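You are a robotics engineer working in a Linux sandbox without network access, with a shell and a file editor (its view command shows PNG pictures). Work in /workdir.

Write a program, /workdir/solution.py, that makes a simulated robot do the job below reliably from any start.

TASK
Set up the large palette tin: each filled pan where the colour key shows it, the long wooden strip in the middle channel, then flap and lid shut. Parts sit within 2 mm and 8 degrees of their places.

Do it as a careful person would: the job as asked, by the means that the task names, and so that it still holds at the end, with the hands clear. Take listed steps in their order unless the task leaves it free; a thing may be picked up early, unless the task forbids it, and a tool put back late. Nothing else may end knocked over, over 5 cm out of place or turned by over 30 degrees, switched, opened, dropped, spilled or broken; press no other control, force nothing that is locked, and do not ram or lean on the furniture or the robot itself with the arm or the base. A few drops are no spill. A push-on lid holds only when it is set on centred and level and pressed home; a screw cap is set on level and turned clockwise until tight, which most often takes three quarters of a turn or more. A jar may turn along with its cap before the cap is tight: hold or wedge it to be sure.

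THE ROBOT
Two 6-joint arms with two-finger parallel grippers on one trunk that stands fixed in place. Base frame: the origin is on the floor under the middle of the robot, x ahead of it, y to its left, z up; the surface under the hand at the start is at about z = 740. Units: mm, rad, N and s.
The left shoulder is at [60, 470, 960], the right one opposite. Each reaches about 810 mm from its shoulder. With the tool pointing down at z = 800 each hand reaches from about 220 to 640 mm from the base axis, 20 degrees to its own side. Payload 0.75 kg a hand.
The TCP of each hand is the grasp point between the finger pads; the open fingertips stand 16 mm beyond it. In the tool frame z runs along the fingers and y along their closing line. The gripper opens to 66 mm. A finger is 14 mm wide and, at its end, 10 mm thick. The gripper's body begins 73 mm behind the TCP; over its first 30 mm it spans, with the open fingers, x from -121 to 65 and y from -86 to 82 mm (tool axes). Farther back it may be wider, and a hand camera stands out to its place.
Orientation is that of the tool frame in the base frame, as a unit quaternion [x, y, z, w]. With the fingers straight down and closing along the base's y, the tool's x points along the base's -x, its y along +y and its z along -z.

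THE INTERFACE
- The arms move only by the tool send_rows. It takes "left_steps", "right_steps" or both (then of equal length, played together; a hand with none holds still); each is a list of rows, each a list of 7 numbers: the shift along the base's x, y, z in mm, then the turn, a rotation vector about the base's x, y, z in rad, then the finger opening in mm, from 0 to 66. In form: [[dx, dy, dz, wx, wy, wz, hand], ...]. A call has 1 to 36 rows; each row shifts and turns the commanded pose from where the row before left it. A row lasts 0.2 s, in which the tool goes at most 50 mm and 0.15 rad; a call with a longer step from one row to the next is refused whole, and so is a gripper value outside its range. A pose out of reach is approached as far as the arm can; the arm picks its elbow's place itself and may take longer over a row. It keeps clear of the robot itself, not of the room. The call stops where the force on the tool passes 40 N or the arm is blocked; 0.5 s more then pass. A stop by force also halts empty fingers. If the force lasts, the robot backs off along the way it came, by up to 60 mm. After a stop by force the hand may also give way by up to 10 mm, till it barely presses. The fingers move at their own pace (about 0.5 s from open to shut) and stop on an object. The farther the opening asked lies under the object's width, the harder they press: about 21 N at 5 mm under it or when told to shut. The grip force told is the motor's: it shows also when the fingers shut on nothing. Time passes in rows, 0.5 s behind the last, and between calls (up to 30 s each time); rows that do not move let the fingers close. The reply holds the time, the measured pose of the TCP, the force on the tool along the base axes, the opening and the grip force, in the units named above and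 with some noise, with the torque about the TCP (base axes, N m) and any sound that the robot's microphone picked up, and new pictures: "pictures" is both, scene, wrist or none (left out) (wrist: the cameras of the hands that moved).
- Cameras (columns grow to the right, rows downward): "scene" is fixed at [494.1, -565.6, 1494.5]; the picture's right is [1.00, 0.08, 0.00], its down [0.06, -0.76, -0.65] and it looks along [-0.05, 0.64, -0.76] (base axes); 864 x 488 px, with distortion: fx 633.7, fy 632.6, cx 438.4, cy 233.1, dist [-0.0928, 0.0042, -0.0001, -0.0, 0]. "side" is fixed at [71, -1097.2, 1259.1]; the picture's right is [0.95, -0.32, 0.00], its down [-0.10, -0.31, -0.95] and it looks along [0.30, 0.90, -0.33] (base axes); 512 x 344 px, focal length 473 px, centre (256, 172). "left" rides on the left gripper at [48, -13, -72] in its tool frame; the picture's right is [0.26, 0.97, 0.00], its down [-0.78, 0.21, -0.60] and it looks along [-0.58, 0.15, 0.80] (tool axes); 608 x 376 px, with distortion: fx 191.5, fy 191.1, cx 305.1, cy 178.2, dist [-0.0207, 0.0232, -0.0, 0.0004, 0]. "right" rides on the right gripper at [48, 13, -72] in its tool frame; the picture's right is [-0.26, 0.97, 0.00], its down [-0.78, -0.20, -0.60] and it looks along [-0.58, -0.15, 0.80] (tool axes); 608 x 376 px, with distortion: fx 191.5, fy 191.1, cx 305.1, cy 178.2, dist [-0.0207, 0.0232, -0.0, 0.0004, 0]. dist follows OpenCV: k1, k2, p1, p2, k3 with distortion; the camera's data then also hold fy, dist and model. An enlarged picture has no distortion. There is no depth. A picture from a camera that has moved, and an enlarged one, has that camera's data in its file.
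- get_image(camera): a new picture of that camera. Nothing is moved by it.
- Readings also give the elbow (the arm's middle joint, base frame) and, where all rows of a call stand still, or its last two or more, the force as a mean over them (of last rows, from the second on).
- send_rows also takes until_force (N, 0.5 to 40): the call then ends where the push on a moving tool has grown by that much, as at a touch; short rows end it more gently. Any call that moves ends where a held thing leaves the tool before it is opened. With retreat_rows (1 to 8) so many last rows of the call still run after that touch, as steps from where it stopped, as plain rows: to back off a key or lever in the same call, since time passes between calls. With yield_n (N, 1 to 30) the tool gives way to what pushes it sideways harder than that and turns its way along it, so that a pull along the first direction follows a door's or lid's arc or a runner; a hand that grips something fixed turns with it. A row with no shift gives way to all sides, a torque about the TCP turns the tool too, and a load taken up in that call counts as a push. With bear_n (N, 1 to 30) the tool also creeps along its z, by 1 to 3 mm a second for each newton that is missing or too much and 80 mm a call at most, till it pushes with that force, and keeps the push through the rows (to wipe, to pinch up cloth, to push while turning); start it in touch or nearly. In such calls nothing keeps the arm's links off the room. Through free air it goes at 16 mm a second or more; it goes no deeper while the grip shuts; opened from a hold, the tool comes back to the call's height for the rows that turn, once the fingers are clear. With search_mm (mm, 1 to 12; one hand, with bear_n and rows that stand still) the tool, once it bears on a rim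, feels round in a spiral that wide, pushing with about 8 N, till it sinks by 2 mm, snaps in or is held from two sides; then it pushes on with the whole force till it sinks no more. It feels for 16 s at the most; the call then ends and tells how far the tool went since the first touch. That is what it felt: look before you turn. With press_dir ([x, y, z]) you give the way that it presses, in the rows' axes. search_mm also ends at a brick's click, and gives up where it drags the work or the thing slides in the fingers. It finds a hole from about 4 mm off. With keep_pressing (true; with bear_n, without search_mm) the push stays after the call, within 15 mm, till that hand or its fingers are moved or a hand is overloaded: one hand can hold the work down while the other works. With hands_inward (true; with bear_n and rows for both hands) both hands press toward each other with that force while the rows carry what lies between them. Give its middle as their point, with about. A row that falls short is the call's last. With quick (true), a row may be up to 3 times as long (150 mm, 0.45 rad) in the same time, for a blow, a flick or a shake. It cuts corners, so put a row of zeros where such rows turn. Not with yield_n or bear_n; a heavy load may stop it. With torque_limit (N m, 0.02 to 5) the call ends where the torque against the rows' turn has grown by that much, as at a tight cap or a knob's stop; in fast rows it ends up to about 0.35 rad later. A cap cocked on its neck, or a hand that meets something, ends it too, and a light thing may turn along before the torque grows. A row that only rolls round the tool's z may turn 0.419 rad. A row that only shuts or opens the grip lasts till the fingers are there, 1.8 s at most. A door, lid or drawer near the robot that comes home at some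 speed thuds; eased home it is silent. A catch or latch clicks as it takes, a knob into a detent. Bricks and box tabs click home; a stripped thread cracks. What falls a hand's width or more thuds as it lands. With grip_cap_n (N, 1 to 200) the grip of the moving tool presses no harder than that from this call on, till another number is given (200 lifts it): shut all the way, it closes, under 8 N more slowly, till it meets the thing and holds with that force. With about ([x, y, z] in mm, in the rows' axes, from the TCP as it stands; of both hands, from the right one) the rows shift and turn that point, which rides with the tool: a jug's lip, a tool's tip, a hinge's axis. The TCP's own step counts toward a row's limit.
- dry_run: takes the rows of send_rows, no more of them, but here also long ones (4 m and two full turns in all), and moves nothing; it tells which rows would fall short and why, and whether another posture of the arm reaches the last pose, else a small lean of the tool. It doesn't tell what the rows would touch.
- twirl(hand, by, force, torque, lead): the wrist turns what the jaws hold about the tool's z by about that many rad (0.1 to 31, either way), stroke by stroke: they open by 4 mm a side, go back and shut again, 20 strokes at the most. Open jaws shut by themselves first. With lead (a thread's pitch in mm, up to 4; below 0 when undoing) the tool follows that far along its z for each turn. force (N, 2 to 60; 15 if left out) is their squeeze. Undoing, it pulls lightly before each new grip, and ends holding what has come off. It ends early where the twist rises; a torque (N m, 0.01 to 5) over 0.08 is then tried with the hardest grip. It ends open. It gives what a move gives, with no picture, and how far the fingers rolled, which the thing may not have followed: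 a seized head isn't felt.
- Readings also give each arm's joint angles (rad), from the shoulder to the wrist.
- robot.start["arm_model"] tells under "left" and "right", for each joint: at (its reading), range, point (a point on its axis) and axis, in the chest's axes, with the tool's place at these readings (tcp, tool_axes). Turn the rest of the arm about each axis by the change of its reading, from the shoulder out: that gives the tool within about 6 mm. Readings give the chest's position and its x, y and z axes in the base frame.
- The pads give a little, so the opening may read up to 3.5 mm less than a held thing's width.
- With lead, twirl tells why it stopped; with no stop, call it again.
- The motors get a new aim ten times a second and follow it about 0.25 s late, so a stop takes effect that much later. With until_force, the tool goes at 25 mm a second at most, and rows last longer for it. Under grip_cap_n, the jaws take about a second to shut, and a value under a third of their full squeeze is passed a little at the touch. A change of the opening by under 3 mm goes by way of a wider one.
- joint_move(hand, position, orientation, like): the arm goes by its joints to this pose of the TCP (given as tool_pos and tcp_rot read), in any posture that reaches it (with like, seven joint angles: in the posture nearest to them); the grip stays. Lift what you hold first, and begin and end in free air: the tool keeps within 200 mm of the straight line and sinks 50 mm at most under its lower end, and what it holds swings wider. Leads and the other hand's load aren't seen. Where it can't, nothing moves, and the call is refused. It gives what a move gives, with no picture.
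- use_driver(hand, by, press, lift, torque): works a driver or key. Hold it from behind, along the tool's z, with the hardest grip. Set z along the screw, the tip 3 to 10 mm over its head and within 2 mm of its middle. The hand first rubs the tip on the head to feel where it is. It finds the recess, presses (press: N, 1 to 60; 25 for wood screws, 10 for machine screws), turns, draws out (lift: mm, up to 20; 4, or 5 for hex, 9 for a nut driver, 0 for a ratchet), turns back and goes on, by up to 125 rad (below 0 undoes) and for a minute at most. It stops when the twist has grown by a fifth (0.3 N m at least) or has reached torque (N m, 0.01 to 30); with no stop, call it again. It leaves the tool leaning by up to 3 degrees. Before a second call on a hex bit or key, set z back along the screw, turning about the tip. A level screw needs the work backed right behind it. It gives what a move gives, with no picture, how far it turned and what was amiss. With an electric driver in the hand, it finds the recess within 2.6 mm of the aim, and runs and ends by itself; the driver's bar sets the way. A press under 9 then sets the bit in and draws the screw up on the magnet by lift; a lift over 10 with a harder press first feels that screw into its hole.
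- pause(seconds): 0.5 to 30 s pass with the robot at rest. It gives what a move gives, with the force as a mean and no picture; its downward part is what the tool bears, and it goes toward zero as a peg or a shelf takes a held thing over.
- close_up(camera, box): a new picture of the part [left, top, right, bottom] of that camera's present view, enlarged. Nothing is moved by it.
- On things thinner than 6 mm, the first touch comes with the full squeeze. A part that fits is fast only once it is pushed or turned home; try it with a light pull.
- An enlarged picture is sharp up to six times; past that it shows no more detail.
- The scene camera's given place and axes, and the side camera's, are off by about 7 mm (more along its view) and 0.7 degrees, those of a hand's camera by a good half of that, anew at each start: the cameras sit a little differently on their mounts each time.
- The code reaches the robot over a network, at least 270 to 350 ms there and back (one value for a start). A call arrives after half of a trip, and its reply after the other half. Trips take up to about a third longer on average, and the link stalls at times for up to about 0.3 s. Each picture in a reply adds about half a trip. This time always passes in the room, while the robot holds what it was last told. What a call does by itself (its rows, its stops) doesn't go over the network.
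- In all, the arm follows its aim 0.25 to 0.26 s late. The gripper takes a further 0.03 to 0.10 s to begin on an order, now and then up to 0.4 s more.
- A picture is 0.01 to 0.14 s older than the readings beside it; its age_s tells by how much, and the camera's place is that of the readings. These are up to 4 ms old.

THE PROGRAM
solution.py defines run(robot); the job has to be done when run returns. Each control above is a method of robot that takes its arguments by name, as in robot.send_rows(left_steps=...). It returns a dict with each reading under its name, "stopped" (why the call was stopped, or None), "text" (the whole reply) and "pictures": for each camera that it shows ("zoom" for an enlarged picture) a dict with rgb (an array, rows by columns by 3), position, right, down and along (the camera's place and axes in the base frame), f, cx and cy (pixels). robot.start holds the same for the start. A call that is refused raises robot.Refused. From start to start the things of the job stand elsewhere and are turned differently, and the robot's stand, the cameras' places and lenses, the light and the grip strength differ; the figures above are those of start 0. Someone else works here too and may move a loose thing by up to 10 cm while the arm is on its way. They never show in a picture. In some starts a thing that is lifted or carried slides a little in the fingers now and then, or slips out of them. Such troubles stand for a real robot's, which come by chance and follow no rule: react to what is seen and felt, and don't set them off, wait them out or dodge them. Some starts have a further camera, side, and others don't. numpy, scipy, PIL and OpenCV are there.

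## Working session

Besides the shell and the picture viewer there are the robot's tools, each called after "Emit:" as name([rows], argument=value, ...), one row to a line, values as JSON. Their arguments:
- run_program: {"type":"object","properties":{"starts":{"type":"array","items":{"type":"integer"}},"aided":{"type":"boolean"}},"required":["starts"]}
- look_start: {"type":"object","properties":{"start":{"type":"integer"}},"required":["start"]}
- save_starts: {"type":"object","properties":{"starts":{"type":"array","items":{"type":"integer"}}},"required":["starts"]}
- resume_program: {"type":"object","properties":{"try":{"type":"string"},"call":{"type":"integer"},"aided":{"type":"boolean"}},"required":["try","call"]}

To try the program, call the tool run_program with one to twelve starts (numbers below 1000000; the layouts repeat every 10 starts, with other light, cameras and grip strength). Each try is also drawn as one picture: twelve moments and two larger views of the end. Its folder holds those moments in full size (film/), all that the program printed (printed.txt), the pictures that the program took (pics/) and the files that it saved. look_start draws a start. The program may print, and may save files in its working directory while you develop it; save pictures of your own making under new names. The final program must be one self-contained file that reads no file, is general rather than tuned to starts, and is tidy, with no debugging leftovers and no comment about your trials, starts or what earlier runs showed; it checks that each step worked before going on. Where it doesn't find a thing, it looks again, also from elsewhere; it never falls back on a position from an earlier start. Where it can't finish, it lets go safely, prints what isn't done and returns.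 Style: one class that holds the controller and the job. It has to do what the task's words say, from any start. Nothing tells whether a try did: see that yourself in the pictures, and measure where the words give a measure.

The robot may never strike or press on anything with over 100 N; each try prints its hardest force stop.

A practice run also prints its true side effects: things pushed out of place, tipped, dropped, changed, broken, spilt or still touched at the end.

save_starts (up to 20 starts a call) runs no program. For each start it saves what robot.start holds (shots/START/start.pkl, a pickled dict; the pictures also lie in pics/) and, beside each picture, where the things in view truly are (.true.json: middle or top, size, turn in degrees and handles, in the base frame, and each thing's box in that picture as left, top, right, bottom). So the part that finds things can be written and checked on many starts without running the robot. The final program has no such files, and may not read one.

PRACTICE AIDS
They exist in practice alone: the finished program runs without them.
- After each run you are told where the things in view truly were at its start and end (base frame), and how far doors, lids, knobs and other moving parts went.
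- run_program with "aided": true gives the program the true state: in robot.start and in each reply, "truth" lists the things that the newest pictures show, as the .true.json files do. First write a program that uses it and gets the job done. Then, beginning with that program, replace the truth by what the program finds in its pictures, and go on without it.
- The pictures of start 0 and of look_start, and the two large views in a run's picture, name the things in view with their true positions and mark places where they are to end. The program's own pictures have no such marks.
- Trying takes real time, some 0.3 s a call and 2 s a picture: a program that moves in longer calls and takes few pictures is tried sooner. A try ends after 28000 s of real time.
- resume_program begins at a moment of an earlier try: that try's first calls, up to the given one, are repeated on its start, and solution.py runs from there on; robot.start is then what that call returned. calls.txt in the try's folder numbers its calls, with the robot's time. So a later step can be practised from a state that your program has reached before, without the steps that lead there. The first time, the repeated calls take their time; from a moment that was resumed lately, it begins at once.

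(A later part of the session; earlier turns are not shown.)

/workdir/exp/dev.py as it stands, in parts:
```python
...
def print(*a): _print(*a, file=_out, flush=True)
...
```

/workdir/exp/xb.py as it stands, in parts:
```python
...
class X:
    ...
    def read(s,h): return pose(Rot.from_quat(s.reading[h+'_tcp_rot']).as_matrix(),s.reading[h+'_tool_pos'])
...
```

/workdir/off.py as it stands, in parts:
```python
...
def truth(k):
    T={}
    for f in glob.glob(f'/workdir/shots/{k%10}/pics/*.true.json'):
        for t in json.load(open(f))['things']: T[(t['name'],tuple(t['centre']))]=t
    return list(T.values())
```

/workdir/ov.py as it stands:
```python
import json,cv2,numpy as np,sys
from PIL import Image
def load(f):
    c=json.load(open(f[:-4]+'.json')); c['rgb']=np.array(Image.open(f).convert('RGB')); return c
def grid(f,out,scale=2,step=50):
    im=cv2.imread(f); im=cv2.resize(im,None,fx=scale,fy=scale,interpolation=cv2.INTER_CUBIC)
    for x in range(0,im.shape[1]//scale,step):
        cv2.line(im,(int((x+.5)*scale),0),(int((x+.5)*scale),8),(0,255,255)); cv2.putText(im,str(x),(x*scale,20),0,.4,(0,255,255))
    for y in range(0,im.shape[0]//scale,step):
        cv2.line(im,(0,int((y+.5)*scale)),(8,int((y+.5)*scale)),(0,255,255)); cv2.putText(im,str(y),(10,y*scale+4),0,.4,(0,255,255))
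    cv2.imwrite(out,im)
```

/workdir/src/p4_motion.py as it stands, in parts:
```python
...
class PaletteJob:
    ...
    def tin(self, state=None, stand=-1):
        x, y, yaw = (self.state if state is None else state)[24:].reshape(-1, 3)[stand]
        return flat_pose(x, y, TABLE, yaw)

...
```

```bash
cd /workdir && cat src/p5_seeing.py
```

```text
    # ---- Looking and calibrating ------------------------------------------------------------------

    def view_of(self, hand, points, margin=1.5):
        """An enlarged picture round these points from a hand's camera, with the fingers masked."""
        lens, camera = self.lens[hand], self.camera(hand)
        local = apply(inverse(camera), points)
        flat = local[:, :2] / np.maximum(local[:, 2:], 20)
        off_axis = np.minimum(np.sum(flat ** 2, axis=1, keepdims=True), 2.5)
        flat *= 1 + lens["dist"][0] * off_axis + lens["dist"][1] * off_axis ** 2
        pixels, size = lens["f"] * flat + (lens["cx"], lens["cy"]), np.array(lens["rgb"].shape[1::-1])
        low, high = np.clip([pixels.min(axis=0), pixels.max(axis=0)], 0, size * (1, 0.6))
        half = size * np.clip(((high - low) / size).max() / 2, 1 / 12, 0.32)
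        middle = np.clip((low + high) / 2, half, size - half)
        box = np.r_[middle - half, middle + half].round().astype(int).tolist()
        view = make_view(self.robot.close_up(camera=hand, box=box)["pictures"]["zoom"])
        view.hand, view.motors = hand, self.motors(hand)
        if margin:
            for backs in ((0, 50), (50, 80)):
                for finger in finger_points(self.reading[hand + "_finger_gap"], backs, pads=False):
                    cover(view, apply(inverse(self.mount(hand)), finger), margin)
        return view

    def eye(self, view, state=None):
        """The camera's pose when the view was taken."""
        return self.camera(view.hand, view.motors, state)

    def look_from(self, hand, point, distance, heading, lean=0.0):
        """Take a hand's camera to see a point, as nearly from this distance, heading and lean as it can."""
        options = product((1, 1.25, 1.6), (0, 0.3, -0.3, 0.6, -0.6, 1, -1, 1.6, -1.6), np.arange(-3, 6) * 0.14)
        boxes = self.obstacles()
        for far, turn, tip in sorted(options, key=lambda o: 2 * o[0] + abs(o[1]) + 1.5 * abs(o[2] - lean)):
            axes = tool_axes(heading + turn, tip)
            t = pose(axes, point - axes @ apply(self.mount(hand), far * distance * SIGHT))
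            if (t[2, 3] > CARRY - 5 and self.reachable(hand, t) and self.room_clear(t, OPEN)
                    and self.things_clear(t, OPEN, boxes, 10) and self.travel(hand, t)):
                return True
        return False

    def sighting(self, hand, measured, predict):
        """A pose measured in a hand's camera, with predict(state) for what the calibration makes of it."""
        used = np.r_[self.part(hand), np.arange(24, len(self.state))[-3:]]
        return SimpleNamespace(pose=measured, predict=predict, used=used, noise=None)

    def weigh(self, sighting):
        """How the prediction misses a sighting, in its axes, and how that changes with the calibration."""
        def miss(state):
            t = inverse(sighting.pose) @ sighting.predict(state)
            return np.r_[t[:3, 3], rotvec(t)]

        now, slope = miss(self.state), np.zeros((6, len(self.state)))
        for i in sighting.used:
            slope[:, i] = (miss(self.state + 1e-5 * (np.arange(len(self.state)) == i)) - now) / 1e-5
        return now, slope

    def unsure(self, hand, predict):
        """The doubt (mm and rad, its own axes) in a pose that the calibration predicts."""
        _, slope = self.weigh(self.sighting(hand, predict(self.state), predict))
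        return np.sqrt(np.diag(slope @ self.doubt @ slope.T))

    def surprise(self, sighting):
        miss, slope = self.weigh(sighting)
        return miss @ np.linalg.solve(slope @ self.doubt @ slope.T + sighting.noise, miss)

    def learn(self, sighting):
        """Fit the calibration anew to its first and its latest sightings."""
        self.sightings.append(sighting)
        del self.sightings[20:-20]
        prior = np.r_[ARM_DOUBT, ARM_DOUBT, np.tile((1e4, 1e4, 1e2), self.stands)] ** -2
        for _ in range(8):
            information, pull = np.diag(prior), -prior * self.state
            for seen in self.sightings:
                miss, slope = self.weigh(seen)
                weight = np.linalg.inv(seen.noise)
                weight /= 1 + miss @ weight @ miss / 40
                information += slope.T @ weight @ slope
                pull -= slope.T @ weight @ miss
            self.doubt = np.linalg.inv(information)
            self.state = self.state + self.doubt @ pull
            if pull @ self.doubt @ pull < 2:
                break

    def find_fingers(self, hand):
        """Calibrate where the hand's camera sits, from the fingers' outlines."""
        def predict(state):
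            return inverse(self.mount(hand, state))

        edges = finger_model(self.reading[hand + "_finger_gap"])
        view = self.view_of(hand, square(self.tool(hand) @ pose(position=(0, 0, 8)), 22, 50), margin=0)
        fits = [fit_pose([view], lambda eye: edges, inverse(self.nominal_mount[hand]) @ pose(position=shift),
                         ARM_DOUBT[6:], (5, 3, 1.5, 0.7, 0.5), "lit") for shift in product((0, -6, 6), repeat=3)]
        fit = max(fits, key=lambda f: f.count)
        if fit.share > 0.78:
            sighting = self.sighting(hand, fit.pose, predict)
            sighting.noise = fit_noise(fit, 0.3 * WOBBLE)
            self.learn(sighting)
        return fit.share > 0.78

    # ---- Seeing the tin ---------------------------------------------------------------------------

    def fit_tin(self, view, guess, spread, coarse):
        """Fit the tin from a guess, on its outline over the coarse reaches and then on all its edges."""
        lying = [name for name in LEAVES if self.angle[name] == 0]
        outer = np.concatenate([TIN_EDGES[name] for name in ["rim"] + lying])
        every, boxes = np.concatenate([outer, TIN_EDGES["inside"]]), self.tin_boxes()
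        if coarse:
            guess = fit_pose([view], lambda eye: showing(outer, eye, boxes), guess, spread, coarse).pose
        return fit_pose([view], lambda eye: showing(every, eye, boxes), guess, spread, (2, 1, 0.6))

    def search_tin(self, view):
        """Fit the tin wherever it is in the view."""
        camera, spread = self.eye(view), (25, 25, 15, 0.06, 0.06, 0.15)
        ray = camera[:3, :3] @ SIGHT
        top = top_view(view, camera, TABLE + 12, camera[:3, 3] + ray * (TABLE - camera[2, 3]) / ray[2], 330, 3.0)
        fits = [self.fit_tin(view, inverse(camera) @ shifted(t, (0, 0, -12)), spread, (12, 8, 5, 3))
                for _, t in tin_places(top)]
        if fits:
            fit = self.fit_tin(view, max(fits, key=lambda f: f.count).pose, spread, (4, 3, 2))
            return fit if fit.share > 0.75 and fit.count > 200 else None

    def see_tin(self, view, search=False):
        """The tin's pose as this view gives it, or None. The calibration learns from it."""
        def in_camera(stand):
            return lambda state: inverse(self.eye(view, state)) @ self.tin(state, stand)

        def sighted():
            sighting = self.sighting(view.hand, fit.pose, in_camera(self.stands - 1))
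            sighting.noise = fit_noise(fit, WOBBLE)
            return sighting

        fit = None
        if self.stands:
            guess = in_camera(-1)(self.state)
            spread = self.unsure(view.hand, in_camera(-1)) + (4, 4, 0.8, 0.004, 0.004, 0.04)
            fit = self.fit_tin(view, guess, spread, ())
            if fit.share < 0.85:
                fit = max(fit, self.fit_tin(view, guess, spread, (9, 6, 4)), key=lambda f: f.count)
            fit = fit if fit.share > 0.66 and fit.count > 60 else None
        if search and fit is None:
            fit = self.search_tin(view)
        if fit is None:
            return None
        if not self.stands or self.surprise(sighted()) > 40:
            t = self.eye(view) @ fit.pose
            self.state = np.r_[self.state, t[0, 3], t[1, 3], yaw_of(t)]
        self.learn(sighted())
        return self.eye(view) @ fit.pose

    def inward(self, hand):
        """The heading from a hand's own side of the table to the other."""
        return -np.sign(self.shoulder[hand][1]) * np.pi / 2

    def find_tin(self, hand):
        """Look over the table from one place after another till the tin is found."""
        middle = self.tin()[:3, 3] if self.stands else np.array([420.0, 0.0, TABLE])
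        side = np.sign(self.shoulder[hand][1])
        for turn, (x, y) in product((1, 0.4), ((0, 0), (0, 100), (0, -100), (0, 200), (-60, 50), (60, -50))):
            point = middle + (x, side * y, 0)
            if self.look_from(hand, point, 350, turn * self.inward(hand)):
                view = self.view_of(hand, square(pose(position=point), 240, 150), margin=4)
                if self.see_tin(view, search=True) is not None:
                    return
        raise RuntimeError("the tin was not found")

    def calibrate(self, hand):
        """Find the arm's and its camera's true geometry by looking at the tin from all round."""
        self.find_tin(hand)
        placed_fingers, inward = self.find_fingers(hand), self.inward(hand)
        for distance, turn, lean in ((290, 0, 0.1), (250, -1, -0.3), (210, 0.5, 0.6), (190, 1, 0), (160, 1, 0.45)):
            tin = self.tin()
            if self.look_from(hand, tin[:3, 3], distance, turn * inward, lean):
                self.see_tin(self.view_of(hand, square(tin, 110, 100), margin=3), search=True)
                placed_fingers = placed_fingers or self.find_fingers(hand)
        if not placed_fingers:
            raise RuntimeError(f"the {hand} hand's fingers could not be made out in its camera")

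    def read_key(self, hand):
        """Read the colours from the key inside the lid."""
        for turn in (0, 0.4, -0.4, 1.0):
            card = self.tin() @ pose(position=SWATCHES.mean(axis=0))
            if self.look_from(hand, card[:3, 3], 270, wrap(yaw_of(card), np.pi) + turn, 0.1):
                view = self.view_of(hand, square(card, 75, 95))
                tin = self.see_tin(view)
                for place, swatch in enumerate(SWATCHES if tin is not None else ()):
                    colour, white = (colour_at(view, inverse(self.eye(view)) @ tin @ pose(position=spot), 7, 5)
                                     for spot in (swatch, swatch - (20, 0, 0)))
                    if colour is not None and white is not None:
                        self.key[place] = tint(colour, white)
            if len(self.key) == len(SLOTS):
                return
        raise RuntimeError("the colour key could not be read")

    # ---- Seeing the loose parts -------------------------------------------------------------------

    @staticmethod
    def fit_part(view, half, guess, spread, reaches, boxes=()):
        """Fit a pan or the strip. The boxes, in its frame, hide what lies behind them."""
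        if half == STRIP:
            return fit_pose([view], lambda eye: showing(STRIP_EDGES, eye, boxes), guess, spread, reaches, "warm")
        edges = np.concatenate([PAN_SHELL, PAN_PAINT])
        return fit_pose([view], lambda eye: showing(edges, eye, boxes), guess, spread, reaches)

    def parts_in(self, view, centre, half_size, scale):
        """The pans and the strip that lie on the table round a point, as this view shows them."""
        camera, tin = self.eye(view), self.tin()
        top = top_view(view, camera, TABLE + PART_HEIGHT, centre, half_size, scale)
        spread, found = (3, 3, 1.5, 0.006, 0.006, 0.12), []
        for half, places in ((PAN, pan_places(top)), (STRIP, strip_places(top))):
            for rating, t in places:
                t = shifted(t, (0, 0, -PART_HEIGHT))
                boxes = [(inverse(t) @ tin @ box, low, high) for box, low, high in self.tin_boxes()]
                x, y, _ = apply(inverse(tin), t[:3, 3])
                if rating < 0.28 or (abs(y) < 88 and -55 < x < 163):
                    continue
                fit = self.fit_part(view, half, inverse(camera) @ t, spread, (3, 3, 2), boxes)
                t = camera @ fit.pose
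                colour = pan_tint(view, fit.pose) if half == PAN else 0
                if fit.share > 0.42 and colour is not None:
                    found.append(SimpleNamespace(pose=flat_pose(*t[:3, 3], yaw_of(t)), half=half, tint=colour,
                                                 rating=rating))
        return found

    def note(self, found):
        """Add what was found to the loose parts, or update the part that is known there."""
        for new in sorted(found, key=lambda thing: thing.rating):
            same = [old for old in self.loose if old.half == new.half
                    and (new.half == STRIP or np.linalg.norm(old.pose[:2, 3] - new.pose[:2, 3]) < 16)]
            if same:
                vars(same[0]).update(vars(new))
            else:
                self.loose.append(SimpleNamespace(**vars(new), place="strip", hold=None, tries=0))

    def scan(self, hand, point, heading, distance=330):
        """Look at a stretch of the table, and note the parts on it and its colours."""
        if not self.look_from(hand, point, distance, heading):
            return
        reach = distance / 330
        view = self.view_of(hand, square(flat_pose(*point, heading), 75 * reach, 130 * reach))
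        self.see_tin(view)
        self.note(self.parts_in(view, point, 175 * reach, 0.7))
        pixels = project(view, apply(inverse(self.eye(view)), GROUND))
        seen = cv2.erode(sample(view.free, pixels, nearest=True), np.ones((3, 3))) > 0
        self.ground[seen] = sample(cv2.GaussianBlur(view.rgb, (0, 0), 2), pixels)[seen]

    def survey(self, shift=(0, 0)):
        """Look over all the table round the tin afresh."""
        self.loose, self.ground[:] = [], np.nan
        middle = self.tin()[1, 3]
        for hand in sorted(HANDS, key=lambda h: -np.linalg.norm(self.tool(h)[:3, 3] - PARKED[h][:3, 3])):
            side = np.sign(self.shoulder[hand][1])
            for x in (275, 385, 495, 605):
                self.scan(hand, np.array([x + shift[0], middle + side * (125 + shift[1]), TABLE]), -0.26 * side)
        self.map_table()
        self.assign()

    def map_table(self):
        """Mark where the table is bare, and find the foot of the standing key behind it."""
        shade = np.log(self.ground + 10)
        hue = shade - shade.mean(axis=2, keepdims=True)
        x, y, _ = np.moveaxis(apply(inverse(self.tin()), GROUND), 2, 0)
        beside = (np.abs(x) < 130) & (np.abs(np.abs(y) - 130) < 35)
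        self.bare = (np.linalg.norm(hue - np.nanmedian(hue[beside], axis=0), axis=2) < 0.1)
        share = self.bare[np.abs(GROUND[:, 0, 1] - self.tin()[1, 3]) < 170].mean(axis=0)
        self.card_foot = max(GROUND[0, share > 0.25, 0].max(initial=0), NEAREST_CARD - 30)

    def assign(self):
        """Give each known pan the open place whose colour on the key suits it."""
        pans = [thing for thing in self.loose + list(self.held.values()) if thing and thing.half == PAN]
        places = [place for place in self.key if place not in self.seated]
        cost = np.array([[np.linalg.norm(pan.tint - self.key[place]) for place in places] for pan in pans])
        for pan in pans:
            pan.place = None
        for row, column in zip(*linear_sum_assignment(cost.reshape(len(pans), len(places)))):
            pans[row].place = places[column]
```

```bash
cd /workdir && cat src/p6_plan.py src/p7_handling.py; cat build.sh exp/dev.py; cat off.py
```

```text
    # ---- Planning ---------------------------------------------------------------------------------

    def seat(self, place, tin=None):
        """The pose of a part in its place."""
        return (self.tin() if tin is None else tin) @ (CHANNEL if place == "strip" else SLOTS[place])

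    def strain(self, hand, load, at, gap, boxes, margin):
        """How awkward it is for a hand to lift a load from a pose or lower it there; infinite if it can't."""
        t = at @ inverse(load.hold)
        above = shifted(t, (0, 0, CARRY - t[2, 3]))
        q = self.motors_for(hand, t)
        if not (in_range(q) and self.reachable(hand, above) and self.room_clear(t, gap, LOW_BODY)
                and self.things_clear(t, gap, boxes, margin)
                and all(self.things_clear(shifted(t, (0, 0, z)), gap, boxes, margin, load) for z in (12, 22, 36))):
            return np.inf
        return (3 * max(0, 1.0 - q[2]) + max(0, abs(q[5]) - 2.5) + max(0, 0.6 - q[4])
                + 3 * (not self.room_clear(t, gap)))

    @staticmethod
    def grips(half, final):
        """Ways to hold a part, the plainest first: to seat it in the tin, or else just to move it."""
        if half == STRIP:
            ways = product([np.pi / 2], (0, 6, -6, 12, -12) if final else (0, 12, -12, 24, 32), (0, -15, 15, -30, 30))
        else:
            ways = product([np.pi / 2] if final else (np.pi / 2, 0),
                           (0, -7, 7, -14, 14, -20, 20, 26) + (() if final else (32, 38, 43)), [0])
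        low = 2.5 if not final else STRIP_GRIP if half == STRIP else PAN_GRIP
        return sorted((SimpleNamespace(hold=grip(turn, np.radians(lean), low, along), half=half,
                                       width=2 * half[0 if turn else 1], cost=(lean / 25) ** 2 + (along / 45) ** 2)
                       for turn, lean, along in ways), key=lambda way: way.cost)

    def picks(self, at, half, final, boxes):
        """The ways in which either hand can lift a part from a pose, the plainest first."""
        found = [SimpleNamespace(hand=hand, way=way, source=source, gap=way.width + 12,
                                 cost=way.cost + self.strain(hand, way, source, way.width + 12, boxes, 2))
                 for hand, way, source in product(HANDS, self.grips(half, final), both_ways(at))]
        return sorted((pick for pick in found if pick.cost < np.inf), key=lambda pick: pick.cost)

    def best_move(self, picks, target, boxes, seating):
        """The plainest of these picks that can put the part down at the target, or None."""
        best = None
        for pick, end in product(picks, both_ways(target)):
            if best is not None and pick.cost >= best.cost:
                break
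            opening, margin = (4, 0.2) if seating else (10, 4)
            cost = pick.cost + self.strain(pick.hand, pick.way, end, pick.way.width + opening, boxes, margin)
            if cost < (np.inf if best is None else best.cost):
                best = SimpleNamespace(**{**vars(pick), "cost": cost}, target=end, seating=seating)
        return best

    def seating_move(self, thing, at):
        """How a part that lies at a pose can go straight into its place, with the flap lying open."""
        angle, self.angle["flap"] = self.angle["flap"], 0.0
        boxes = self.obstacles(without=thing)
        self.angle["flap"] = angle
        return self.best_move(self.picks(at, thing.half, True, boxes), self.seat(thing.place), boxes, True)

    def free_spots(self, thing):
        """Poses on the bare table, clear of the open tin and the other parts, that a part may be left at."""
        room = 4 * cv2.distanceTransform(self.bare.astype(np.uint8), cv2.DIST_L2, 3)
        tin = self.tin()
        boxes = [part_box(other.pose, other.half) for other in self.loose if other is not thing]
        boxes.append((tin, np.array([-150, -90, 0]), np.array([160, 90, PART_HEIGHT])))
        for point in GROUND[::5, ::5][room[::5, ::5] > 22]:
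            for yaw in np.radians(np.arange(0, 180, 22.5)):
                t = flat_pose(*point, yaw_of(tin) + yaw)
                rim = apply(t, RIMS[thing.half])
                if (sample(room, (rim[None, :, :2] - GROUND[0, 0, :2]) / 4).min() > 13
                        and all(distance_to(box, rim) > 15 for box in boxes)):
                    yield t

    def relay_move(self, thing):
        """How a part can be moved to a spot from where it can go into its place, or else nearer to one."""
        boxes, seat = self.obstacles(without=thing), self.seat(thing.place)
        picks = self.picks(thing.pose, thing.half, False, boxes)

        def remoteness(t):
            return (max(np.linalg.norm(t[:3, 3] - shoulder) for shoulder in self.shoulder.values())
                    + 0.3 * np.linalg.norm(t[:3, 3] - seat[:3, 3]) + 0.3 * np.linalg.norm(t[:3, 3] - thing.pose[:3, 3]))

        moves = []
        for spot in sorted(self.free_spots(thing), key=remoteness)[:400] if picks else ():
            move = self.best_move(picks, spot, boxes, False)
            if move is not None:
                onward = self.seating_move(thing, spot)
                move.cost += 20 + remoteness(spot) / 50 if onward is None else onward.cost
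                moves.append(move)
                if sum(move.cost < 20 for move in moves) >= 12:
                    break
        return min(moves, key=lambda move: move.cost, default=None)

    # ---- Picking up and putting down --------------------------------------------------------------

    def lower(self, hand, end, point, height, tolerance):
        """Lower the tool to a pose from a hover this high over it. Returns how much too high it ends."""
        hover = shifted(end, (0, 0, height))
        if not (self.go(hand, shifted(hover, (0, 0, 14))) and self.settle(hand, hover, point, tolerance)):
            return np.inf
        miss = apply(end, point) - apply(self.tool(hand), point)
        if not self.sink(hand, point, (0, 0, miss[2])):
            return np.inf
        return (apply(self.tool(hand), point) - apply(end, point))[2]

    def rise(self, hand):
        t = self.tool(hand)
        self.go(hand, shifted(t, (0, 0, 12)), step=4, rest=0)
        return self.go(hand, shifted(t, (0, 0, max(CARRY - t[2, 3], 14))), step=10, rest=2)

    def refit(self, hand, thing, at):
        """The pose of a part that should lie near a pose, from a close picture; None if it isn't there."""
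        view = self.view_of(hand, square(shifted(at, (0, 0, 6)), thing.half[0] + 14, thing.half[1] + 14))
        camera, spread = self.eye(view), (6, 6, 0.1, 0.004, 0.004, 0.15)
        boxes = [(inverse(at) @ t, low, high) for t, low, high in self.obstacles(without=thing)]
        fits = [self.fit_part(view, thing.half, inverse(camera) @ at @ pose(position=(x, y, 0)), spread,
                              (4, 2.5, 1.2, 0.6), boxes) for x, y in product((0, -4, 4), repeat=2)]
        fit = max(fits, key=lambda f: f.count)
        if fit.share < 0.55 or fit.count < 40:
            return None
        t = camera @ fit.pose
        if thing.half == PAN and pan_tint(view, fit.pose) is not None:
            thing.tint = pan_tint(view, fit.pose)
        return flat_pose(*t[:3, 3], yaw_of(t))

    def holding(self, hand):
        return abs(self.reading[hand + "_finger_gap"] - (self.held[hand].width - 1.5)) < 3.5

    def pick(self, thing, move):
        """Lift a part from the table. Returns whether the hand holds it."""
        hand, hold = move.hand, move.way.hold
        self.gap[hand] = move.gap
        t = move.source @ inverse(hold)
        if not self.travel(hand, shifted(t, (0, 0, CARRY - t[2, 3]))):
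            return False
        source = self.refit(hand, thing, move.source)
        if source is None:
            return False
        thing.pose = source
        if self.lower(hand, source @ inverse(hold), FINGERTIP, 13, (1.6, 1.5)) > 1.5:
            self.rise(hand)
            return False
        thing.hold, thing.width = inverse(self.tool(hand)) @ source, move.way.width
        thing.hold[1, 3] = hold[1, 3]
        self.set_gap(hand, move.way.width - 7)
        self.held[hand] = thing
        self.loose.remove(thing)
        self.rise(hand)
        return self.holding(hand)

    def check_hold(self, hand, view):
        """Measure how the hand holds its part, and mask the part in the view. Returns whether it showed."""
        thing, mount = self.held[hand], self.mount(hand)
        fits = [self.fit_part(view, thing.half, inverse(mount) @ thing.hold @ pose(position=(0, y, z)),
                              (1, 2, 2, 0.08, 0.03, 0.03), (2.5, 1.5, 0.8, 0.4))
                for y, z in ((0, 0), (2, 0), (-2, 0), (0, -2))]
        fit = max(fits, key=lambda f: f.count)
        if fit.share > 0.5:
            thing.hold = mount @ fit.pose
        cover(view, corners(part_box(inverse(mount) @ thing.hold, thing.half)), 1.5)
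        return fit.share > 0.5
#!/bin/bash
# ./build.sh            -> final solution.py ;  ./build.sh exp/x.py -> dev build with that experiment
cd /workdir
if [ -z "$1" ]; then cat src/p[1-9]_*.py > solution.py; else cat src/p[1-9]_*.py exp/dev.py "$@" > solution.py; fi
python3 -m py_compile solution.py && wc -l solution.py


import pickle, time as _time, traceback
np.set_printoptions(precision=1, suppress=True, linewidth=170)
LOG = []
_out = open('dev.txt', 'w')
_print = print
def print(*a): _print(*a, file=_out, flush=True)
_fit_pose = fit_pose


class Spy:
    def __init__(s, robot): s.now = None; s.r = robot; s.start = robot.start; s.Refused = robot.Refused; s.n = 0; s.truth = {}; s.last = None; s.take(robot.start)
    def take(s, r):
        if r.get('truth'): s.now = r['truth']
    def __getattr__(s, k):
        f = getattr(s.r, k)
        def g(**a):
            s.n += 1; r = f(**a); s.take(r); s.last = r
            if r.get('stopped') or 'out of reach' in r['text']: print('  !! call', s.n, k, r.get('stopped'), r['text'][:300].replace('\n', ' | '))
            snd = [l for l in r['text'].split('\n') if 'sound' in l.lower() or 'heard' in l.lower()]
            if snd: print('  ~ call', s.n, snd)
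            return r
        return g


class Dev(PaletteJob):
    def __init__(s, robot):
        super().__init__(Spy(robot))
    def say(s, *a): print(f"[{s.reading['time']:.0f}s #{s.robot.n}]", *a)
    def view_of(s, hand, points, margin=1.5):
        v = super().view_of(hand, points, margin); v.n = s.robot.n
        LOG.append(dict(n=v.n, hand=hand, motors=v.motors, state=s.state.copy(), gap=s.reading[hand + '_finger_gap'], angle=dict(s.angle),
                        seated=list(s.seated), held=s.held[hand] and dict(vars(s.held[hand])), truth=getattr(s.robot, 'now', None), points=np.array(points)))
        return v
    def dump(s):
        pickle.dump(dict(log=LOG, state=s.state, doubt=s.doubt, mount=s.nominal_mount, shoulder=s.shoulder, key=s.key, ground=s.ground.astype(np.float16), bare=s.bare,
                         loose=[vars(t) for t in s.loose], foot=s.card_foot), open('log.pkl', 'wb'))


def run(robot):
    job = DEV(robot)
    try: job.experiment()
    except Exception: print(traceback.format_exc()[-1500:]); _print('EXC')
    finally: job.dump()
# offline harness: rebuild views of a dev run
import pickle,glob,json,sys,os
src=''.join(open(f).read() for f in sorted(glob.glob('/workdir/src/p[1-9]_*.py')))
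exec(src)
from ov import load
np.set_printoptions(precision=2,suppress=True,linewidth=170)
def openrun(d):
    R=pickle.load(open(d+'/log.pkl','rb')); F=sorted(glob.glob(d+'/pics/*zoom.png'),key=lambda f:int(os.path.basename(f).split('_')[0]))
    job=PaletteJob.__new__(PaletteJob); job.shoulder=R['shoulder']; job.nominal_mount=R['mount']; job.state=R['state']; job.doubt=R['doubt']; job.key=R['key']
    job.loose=[]; job.seated={}; job.angle={n:0. for n in LEAVES}; job.held={h:None for h in HANDS}; job.sightings=[]; job.card_foot=R['foot']
    job.ground=R['ground'].astype(float); job.bare=R['bare']; job.R=R
    for l,f in zip(R['log'],F): l['file']=f
    return job,R['log']
def getview(job,l,margin=1.5,own=False):
    v=make_view(load(l['file'])); v.hand,v.motors=l['hand'],l['motors']; job.angle=dict(l['angle']); job.seated={k:None for k in l['seated']}
    if own: job.state=l['state']
    if margin:
        for backs in ((0,50),(50,80)):
            for f in finger_points(l['gap'],backs,False): cover(v,apply(inverse(job.mount(v.hand)),f),margin)
    return v
def bgr(v,scale=1): return cv2.resize(v.rgb[...,::-1].astype(np.uint8),None,fx=scale,fy=scale,interpolation=cv2.INTER_CUBIC)
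def dots(im,v,P,scale=1,col=(0,255,0),r=12):
    P=P[:,0] if P.ndim==3 else P
    for u in project(v,P[P[:,2]>10]):
        if abs(u).max()<3000: cv2.circle(im,tuple(int(round(x)) for x in ((u+.5)*scale-.5)*16),r,col,-1,cv2.LINE_AA,4)
    return im
def tile(ims,cols,out='/workdir/my/m.png'):
    h=max(i.shape[0] for i in ims); w=max(i.shape[1] for i in ims)
    W=np.zeros((h*((len(ims)+cols-1)//cols),w*cols,3),np.uint8)
    for k,i in enumerate(ims): W[k//cols*h:k//cols*h+i.shape[0],k%cols*w:k%cols*w+i.shape[1]]=i
    cv2.imwrite(out,W)
def truth(k):
    T={}
    for f in glob.glob(f'/workdir/shots/{k%10}/pics/*.true.json'):
        for t in json.load(open(f))['things']: T[(t['name'],tuple(t['centre']))]=t
    return list(T.values())
```

View /workdir/start0/pics/000_scene.png

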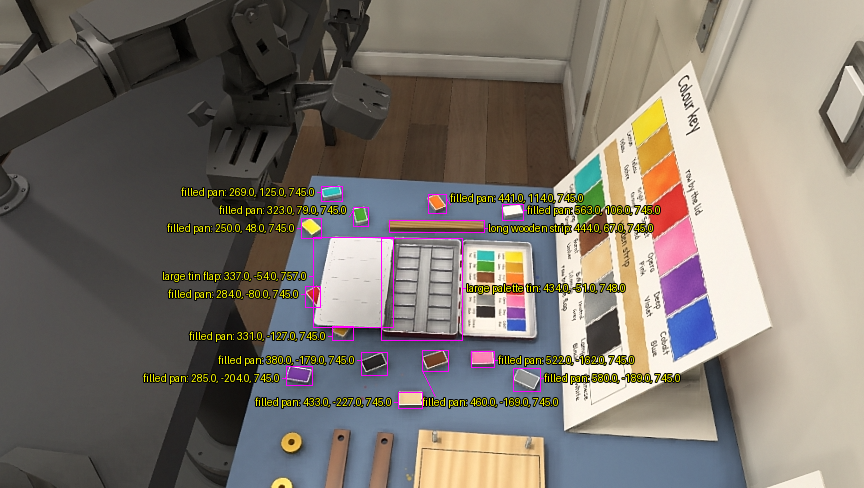

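```bash
cd /workdir && ls exp runs; cat exp/y4.py; cat runs/018_start0/dev.txt | head -80; cat t17.py
```

```text
exp:
dev.py
x1.py
x2.py
xb.py
y1.py
y2.py
y3.py
y4.py

runs:
002_start0
003_start0
004_start0
005_start0
006_start0
007_start0
008_start0
009_start0
010_start0
011_start0
012_start0
013_start0
014_start0
015_start0
015_start1
015_start2
015_start8
016_start0
017_start0
018_start0


class DEV(Dev):
    def measure(s, h, place, guess=None):
        seat = s.seat(place); v = s.view_of(h, square(shifted(seat, (0, 0, 5)), 60, 50))
        s.seated = {place: 1}; tin = s.see_tin(v); s.seated = {}
        seat = s.seat(place, tin); g = inverse(s.eye(v)) @ seat
        fits = [s.fit_part(v, PAN, g @ pose(rot((a, b, 0)), (x, y, z)), (2, 2, 2, .15, .1, .1), (3, 1.5, .8, .4))
                for x, y, z, a, b in ((0, 0, 0, 0, 0), (0, 1.5, 2, .2, 0), (0, -1.5, 2, -.2, 0), (1.5, 0, 2, 0, -.14), (-1.5, 0, 2, 0, .14), (0, 0, 4, 0, 0))]
        f = max(fits, key=lambda f: f.count)
        d = inverse(seat) @ s.eye(v) @ f.pose
        return seat, d, f.share
    def experiment(s):
        for h in HANDS: s.anchor(h, PARKED[h])
        h = 'right'; s.calibrate(h)
        s.read_key('right')
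        for x in (385, 495): s.scan(h, np.array([x, s.tin()[1, 3] - 140, TABLE]), 0.26)
        thing = min(s.loose, key=lambda t: np.linalg.norm(t.pose[:2, 3] - (460, -169)))
        src = min(both_ways(thing.pose), key=lambda t: -t[0, 0])
        way = SimpleNamespace(hold=grip(0, 0, 3.5), half=PAN, width=19)
        ok = s.pick(thing, SimpleNamespace(hand=h, way=way, source=src, gap=31)); s.say('pick', ok, s.reading[h + '_finger_gap'])
        place = 4; rng = np.random.default_rng(1)
        for k, (ox, oy) in enumerate([(0, 0), (0, .5), (0, -.8), (0, 1.1), (0, -1.4), (0, 1.7), (0, -2), (.6, 0), (-1, 0), (1.4, 0), (-1.8, 0), (2.2, 0), (1, 1), (-1, -1), (0, .9), (0, -.4)]):
            t = s.seat(place) @ inverse(thing.hold); s.travel(h, shifted(t, (0, 0, 24)))
            v = s.view_of(h, square(s.tool(h) @ thing.hold @ pose(position=(0, 0, 5)), 22, 18)); ok = s.check_hold(h, v)
            d = inverse(way.hold) @ thing.hold; s.say(k, 'hold', ok, d[:3, 3], rotvec(d) * 57.3, s.reading[h + '_finger_gap'])
            v = s.view_of(h, square(shifted(s.seat(place), (0, 0, 15)), 70, 55)); cover(v, corners(part_box(inverse(s.mount(h)) @ thing.hold, PAN)), 1.5)
            seat = s.seat(place, s.see_tin(v))
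            s.settle(h, seat @ pose(position=(ox, oy, 7)) @ inverse(thing.hold), thing.hold[:3, 3], (0.6, 1.0))
            a = inverse(seat) @ s.tool(h) @ thing.hold
            v = s.view_of(h, square(shifted(s.seat(place), (0, 0, 8)), 60, 50)); cover(v, corners(part_box(inverse(s.mount(h)) @ thing.hold, PAN)), 1.5)
            b = inverse(s.seat(place, s.see_tin(v))) @ s.tool(h) @ thing.hold
            s.set_gap(h, 25); s.held[h] = None; s.gap[h] = 50; s.rise(h)
            seat, d, share = s.measure(h, place)
            s.say('   at', a[:3, 3], 'seen', b[:3, 3], rotvec(b) * 57.3, '->', d[:3, 3], rotvec(d) * 57.3, round(share, 2))
            at = seat @ d; s.gap[h] = 28
            s.lower(h, flat_pose(*at[:3, 3], yaw_of(at)) @ inverse(way.hold), FINGERTIP, 8, (1, 1.5))
            s.set_gap(h, 12); thing.hold = way.hold.copy(); s.held[h] = thing; s.rise(h)
            if not s.holding(h): s.say('lost'); break
[64s #30] pick True 17.7
[66s #32] 0 hold True [ 0.4  0.3 -0.2] [ 0.1  1.2 -0.6] 17.7
[77s #40]    at [ 0.1 -0.2  7.6] seen [ 0.2 -0.3  7.6] [-0.1 -0.1  0.1] -> [-1.2 -0.3  0.7] [0.3 1.  0.1] 1.0
[100s #52] 1 hold True [0.6 0.4 1.1] [ 0.2  1.2 -0. ] 17.9
[132s #68]    at [0.7 0.4 7.1] seen [0.6 0.  7.1] [-0.1 -0.1 -0.2] -> [-0.8 -0.2  0.3] [-0.8  0.6 -0.8] 0.99
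[148s #77] 2 hold False [0. 0. 0.] [0. 0. 0.] 18.1
[168s #88]    at [ 0.6 -0.6  6.9] seen [ 0.5 -0.9  6.7] [0.  0.1 0. ] -> [-1.5 -0.1  1.1] [ 1.2  2.  -0.4] 1.0
[188s #99] 3 hold False [0. 0. 0.] [0. 0. 0.] 17.9
[210s #111]    at [-0.1  1.6  6.2] seen [-0.2  1.5  6.3] [ 0.1  0.1 -0.1] -> [2.9 0.4 3.6] [ 0.5 -9.4  0.4] 1.0
[228s #121] 4 hold False [0. 0. 0.] [0. 0. 0.] 18.1
[254s #135]    at [ 0.1 -1.5  6.6] seen [ 0.6 -0.   6.3] [ 0.   0.  -0.7] -> [-0.3 -0.3  0.6] [0.2 0.9 0. ] 1.0
[273s #145] 5 hold True [ 0.4  0.2 -0.2] [-0.4  0.9 -0.4] 18.3
[302s #160]    at [0.8 1.5 6.3] seen [0.8 1.3 6.4] [-0.1 -0.  -0.1] -> [-1.3 -0.4  1. ] [-0.9  1.2 -0.3] 1.0
[322s #171] 6 hold True [ 0.2  0.3 -1.2] [-0.   1.2 -0.9] 18.1
[353s #187]    at [ 0.8 -2.4  6.2] seen [ 0.8 -2.5  6.2] [ 0.2 -0.2  0.1] -> [-0.1 -2.7  2.9] [-16.4   0.7   1.1] 0.95
[374s #198] 7 hold False [0. 0. 0.] [0. 0. 0.] 19.7
[395s #210]    at [ 1.2 -0.2  7.5] seen [ 0.9 -0.4  7.6] [0. 0. 0.] -> [4.4 0.7 3.7] [  3.2 -10.2  -0.6] 0.99
[423s #224] 8 hold False [0. 0. 0.] [0. 0. 0.] 18.2
[457s #241]    at [-1.7 -0.8  6.2] seen [-1.6 -0.4  6.2] [-0.   0.1 -0.4] -> [ 0.3  0.5 -0.3] [1.8 0.3 0.2] 0.98
[478s #252] 9 hold True [0.2 0.2 0.2] [-0.4  0.6 -0.5] 18.2
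[509s #268]    at [1.9 0.  7.5] seen [ 2.1 -0.3  7.5] [ 0.1 -0.2 -0. ] -> [-1.6  0.   1.2] [ 1.4  2.1 -0.5] 1.0
[532s #280] 10 hold True [0.4 0.2 0.4] [-0.7  1.2  0.3] 18.2
[557s #293]    at [-1.8  0.1  6.9] seen [-1.7 -0.2  6.8] [ 0.1  0.1 -0. ] -> [-0.3 -0.5  0.6] [-1.9  0.9  0.1] 0.99
[578s #304] 11 hold True [-0.4  0.2 -0.4] [-0.7  0.9  0.1] 18.2
[600s #316]    at [2.1 0.3 7.2] seen [ 2.  -0.2  7. ] [-0.  -0.2 -0.1] -> [2.3 0.8 3.1] [ 2.1 -8.   0.7] 1.0
[626s #329] 12 hold False [0. 0. 0.] [0. 0. 0.] 18.0
[643s #339]    at [1.5 1.  7.9] seen [1.4 1.1 7.8] [ 0.1  0.2 -0.3] -> [-0.1  0.2  0.1] [0.5 0.9 0.5] 0.99
[669s #352] 13 hold True [0.4 0.1 0.4] [-0.7  1.  -0.5] 18.4
[703s #369]    at [-1.3 -0.7  6.5] seen [-1.3 -0.7  6.4] [-0.2  0.1  0.2] -> [-1.4 -0.5  1. ] [-0.8  1.2 -0.2] 1.0
[726s #381] 14 hold True [ 0.3  0.2 -0.2] [ 0.1  0.6 -1.2] 17.9
[741s #390]    at [0.2 0.7 7.7] seen [0.  0.4 7.6] [ 0.2  0.1 -0.1] -> [ 0.2  0.2 -0.3] [ 0.2  0.  -0.3] 0.96
[771s #405] 15 hold True [-0.7  0.2 -0.4] [-0.4  0.8 -0.1] 18.1
[788s #415]    at [-0.4 -0.4  7.2] seen [-0.1 -0.3  7.1] [ 0.   0.1 -0.1] -> [ 0.1  0.5 -0.4] [1.1 0.2 0.1] 1.0
exec(open('off.py').read())
import time
def fake(k):
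    job,L=openrun('runs/015_start0'); T=truth(k); job.state=np.zeros(27)
    tin=[t for t in T if t['name']=='large palette tin'][0]; job.state[24:]=*tin['centre'][:2],np.radians(tin['yaw']+90)
    job.card_foot={3:660,8:634}.get(k,626); job.loose=[]
    for t in T:
        if 'pan' in t['name'] or 'strip' in t['name']:
            job.loose.append(SimpleNamespace(pose=flat_pose(*t['centre'][:2],740,np.radians(t['yaw']+90)),half=PAN if 'pan' in t['name'] else STRIP,place='strip'))
    x,y=GROUND[...,0],GROUND[...,1]-tin['centre'][1]; job.bare=(x>215)&(x<job.card_foot)&(y<220)&(y>-215)
    return job
def show(m):
    if m is None: return 'None'
    t=m.source@inverse(m.way.hold); return f"{m.hand[0]} c{m.cost:.1f} lean{np.degrees(np.arccos(-t[2,2]))*np.sign(-t[2,0]):.0f} w{m.way.width:.0f}"+('' if m.seating else f' ->{m.target[:2,3].round()}')
if __name__=='__main__':
  for k in range(10):
    job=fake(k); rng=np.random.default_rng(k); pl=list(rng.permutation(14)); t0=time.time(); out=[]
    for t in job.loose:
        if t.half==PAN: t.place=int(pl.pop())
    todo=list(job.loose); n=0
    while True:
        ms=[(m.cost,i,m) for i,t in enumerate(job.loose) if t.half==PAN for m in [job.seating_move(t,t.pose)] if m]
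        if not ms: break
        c,i,m=min(ms); t=job.loose.pop(i); job.seated[t.place]=1; out.append(show(m))
    print(k,'direct',out,f'{time.time()-t0:.1f}s')
    for t in list(job.loose):
        t0=time.time()
        if t.half==STRIP: print('   strip',show(job.seating_move(t,t.pose)))
        m=job.relay_move(t); tag=''
        if m is None: job.angle['flap']=np.radians(98); m=job.relay_move(t); job.angle['flap']=0.; tag='FLAP'
        print('   ',t.pose[:2,3],t.place,tag,show(m),m and show(job.seating_move(t,m.target)),f'{time.time()-t0:.1f}s')
```

```bash
cd /workdir && for d in runs/015_start* runs/018_start0; do echo $d; stat -c '%y %n' $d/calls.txt $d/dev.txt; ls -l --time-style=full-iso $d/pics | sed -n '2p;$p'; done; ls runs/018_start0 runs/011_start0; tail -5 runs/018_start0/printed.txt; sed -n 1,200p runs/011_start0/solution.py | tail -50
```

```text
runs/015_start0
1970-01-01 00:00:00.000000000 +0000 runs/015_start0/calls.txt
-rw-r--r-- 1 agent agent    271 1970-01-01 00:00:00.000000000 +0000 000_left.json
-rw-r--r-- 1 agent agent 287314 1970-01-01 00:00:00.000000000 +0000 063_zoom.png
runs/015_start1
1970-01-01 00:00:00.000000000 +0000 runs/015_start1/calls.txt
-rw-r--r-- 1 agent agent    272 1970-01-01 00:00:00.000000000 +0000 000_left.json
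-rw-r--r-- 1 agent agent 295723 1970-01-01 00:00:00.000000000 +0000 065_zoom.png
runs/015_start2
1970-01-01 00:00:00.000000000 +0000 runs/015_start2/calls.txt
-rw-r--r-- 1 agent agent    269 1970-01-01 00:00:00.000000000 +0000 000_left.json
-rw-r--r-- 1 agent agent 281562 1970-01-01 00:00:00.000000000 +0000 064_zoom.png
runs/015_start8
1970-01-01 00:00:00.000000000 +0000 runs/015_start8/calls.txt
-rw-r--r-- 1 agent agent    269 1970-01-01 00:00:00.000000000 +0000 000_left.json
-rw-r--r-- 1 agent agent 284197 1970-01-01 00:00:00.000000000 +0000 070_zoom.png
runs/018_start0
1970-01-01 00:00:00.000000000 +0000 runs/018_start0/calls.txt
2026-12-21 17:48:48.744150158 +0000 runs/018_start0/dev.txt
-rw-r--r-- 1 agent agent    271 1970-01-01 00:00:00.000000000 +0000 000_left.json
-rw-r--r-- 1 agent agent 278441 1970-01-01 00:00:00.000000000 +0000 466_zoom.png
runs/011_start0:
calls.txt
film.png
log.pkl
printed.txt
solution.py

runs/018_start0:
calls.txt
dev.txt
film
film.png
log.pkl
pics
printed.txt
solution.py
        print(round(r['time'],1),h,'cmd',p.round(1),'err',(np.array(r[h+'_tool_pos'])-p).round(1),np.degrees(e).round(1),'F',r[h+'_ft_force'],r['stopped'])
        return r
    def zoom(s,c,box):
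        r=s.r.close_up(camera=c,box=box); s.rec('zoom',r); return r
    def save(s): pickle.dump(s.log,open('log.pkl','wb'))
def run(robot):
    c=C(robot)
    try: exp(c,robot)
    finally: c.save()
def exp(c,robot):
    h='right'
    c.go('left',[330,260,1034])
    th=np.radians(38); z=np.array([0,np.sin(th),-np.cos(th)])
    def pose(phi,y,g,r=80,sh=0,dz=4):
        # sh: where the flap edge is inside the gap (-1 on lower finger)
        a=np.radians(phi); e=np.array([-np.cos(a),0,np.sin(a)])
        x=e-z*(e@z); x/=np.linalg.norm(x); u=np.cross(z,x)
        R=Rot.from_matrix(np.c_[x,u,z])
        E=np.array([385,y,757])+r*e
        return E-sh*g/2*u+dz*z,R
    def to(p,R,g,it=1,**k):
        r=c.go(h,p+off,R,g=g,hold=1,**k)
        for i in range(it-1):
            off[:]+=0.8*(p-np.array(r[h+'_tool_pos'])); r=c.go(h,p+off,R,hold=1)
        print('  tip err',(np.array(r[h+'_tool_pos'])-p).round(1),[l for l in r['text'].split('\n') if not l.startswith(('left','chest','right','time'))])
    off=np.zeros(3)
    p,R=pose(0,-133,36,84,-1,-2)
    to(p+[0,-15,60],R,36)
    to(p+[0,-15,15],R,36,2,v=10)
    to(p+[0,-12,0],R,36,2,v=5)
    to(p,R,36,2,v=4)
    for phi in (8,16,24,32,40,50,60,70,80):
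        g=36*np.cos(np.radians(phi))**1.5+4; to(*pose(phi,-131,g,78,-1),g,v=6)
    to(*pose(90,-133,8,78),8,3,v=6)
    box=[190,170,310,260]
    c.zoom(h,[150,0,460,192])
    to(*pose(90,-133,66,78),66,1,v=6)
    robot.pause(seconds=3)
    c.zoom(h,[150,0,460,192])
    for phi in (98,106,114,82,74,66):
        to(*pose(90,-133,8,78),8,1,v=6)
        to(*pose(phi,-133,8,78),8,3,v=6)
        to(*pose(phi,-133,66,78),66,1,v=6)
        robot.pause(seconds=3)
        c.zoom(h,[150,0,460,192])
        to(*pose(90,-133,66,78),66,1,v=6)
    to(*pose(90,-133,8,78),8,3,v=6)
    to(*pose(90,-133,30,78),30,1,v=6)
    p,R=pose(90,-133,30,78); to(p-60*z,R,30)
    robot.pause(seconds=10)stat: cannot statx 'runs/015_start0/dev.txt': No such file or directory
stat: cannot statx 'runs/015_start1/dev.txt': No such file or directory
stat: cannot statx 'runs/015_start2/dev.txt': No such file or directory
stat: cannot statx 'runs/015_start8/dev.txt': No such file or directory
```

```bash
cd /workdir && python3 - <<'E'
exec(open('off.py').read())
for k in range(10):
    T=truth(k); tin=[t for t in T if t['name']=='large palette tin'][0]
    print(k,tin['centre'],tin['yaw'],tin.get('size'),[ (t['name'],t['centre'],t.get('size')) for t in T if 'pan' not in t['name'] and 'tin' not in t['name'] and 'strip' not in t['name']][:6])
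print([t for t in truth(0) if 'tin' in t['name']])
E
```

```text
0 [434.0, -51.0, 748.0] -89.0 [166.0, 104.0, 16.0] []
1 [441.0, -44.0, 748.0] -92.0 [166.0, 104.0, 16.0] []
2 [424.0, -168.0, 748.0] -89.0 [166.0, 104.0, 16.0] []
3 [450.0, -108.0, 748.0] -89.0 [166.0, 104.0, 16.0] []
4 [420.0, -55.0, 748.0] -90.0 [166.0, 104.0, 16.0] []
5 [439.0, -4.0, 748.0] -95.0 [166.0, 104.0, 16.0] []
6 [442.0, 56.0, 748.0] -95.0 [166.0, 104.0, 16.0] []
7 [420.0, -5.0, 748.0] -90.0 [166.0, 104.0, 16.0] []
8 [427.0, -39.0, 748.0] -177.0 [166.0, 104.0, 16.0] []
9 [412.0, -53.0, 748.0] -91.0 [166.0, 104.0, 16.0] [('thumb nut', [295.0, -297.0, 746.0], [25.0, 25.0, 12.0])]
[{'name': 'large palette tin', 'centre': [434.0, -51.0, 748.0], 'size': [166.0, 104.0, 16.0], 'yaw': -89.0, 'tilt': 0, 'foot_top_z': [740.0, 756.0], 'box': [122, 76, 234, 156]}, {'name': 'large tin flap', 'centre': [337.0, -54.0, 757.0], 'handles': [[289.0, -55.0, 756.0]], 'moves': 'turns', 'axis': [0.02, -1.0, 0.0], 'pivot': [385.0, -52.0, 757.0], 'now': 180.0, 'shut_open': [0.0, 180.0], 'box': [103, -6, 231, 105]}]
```

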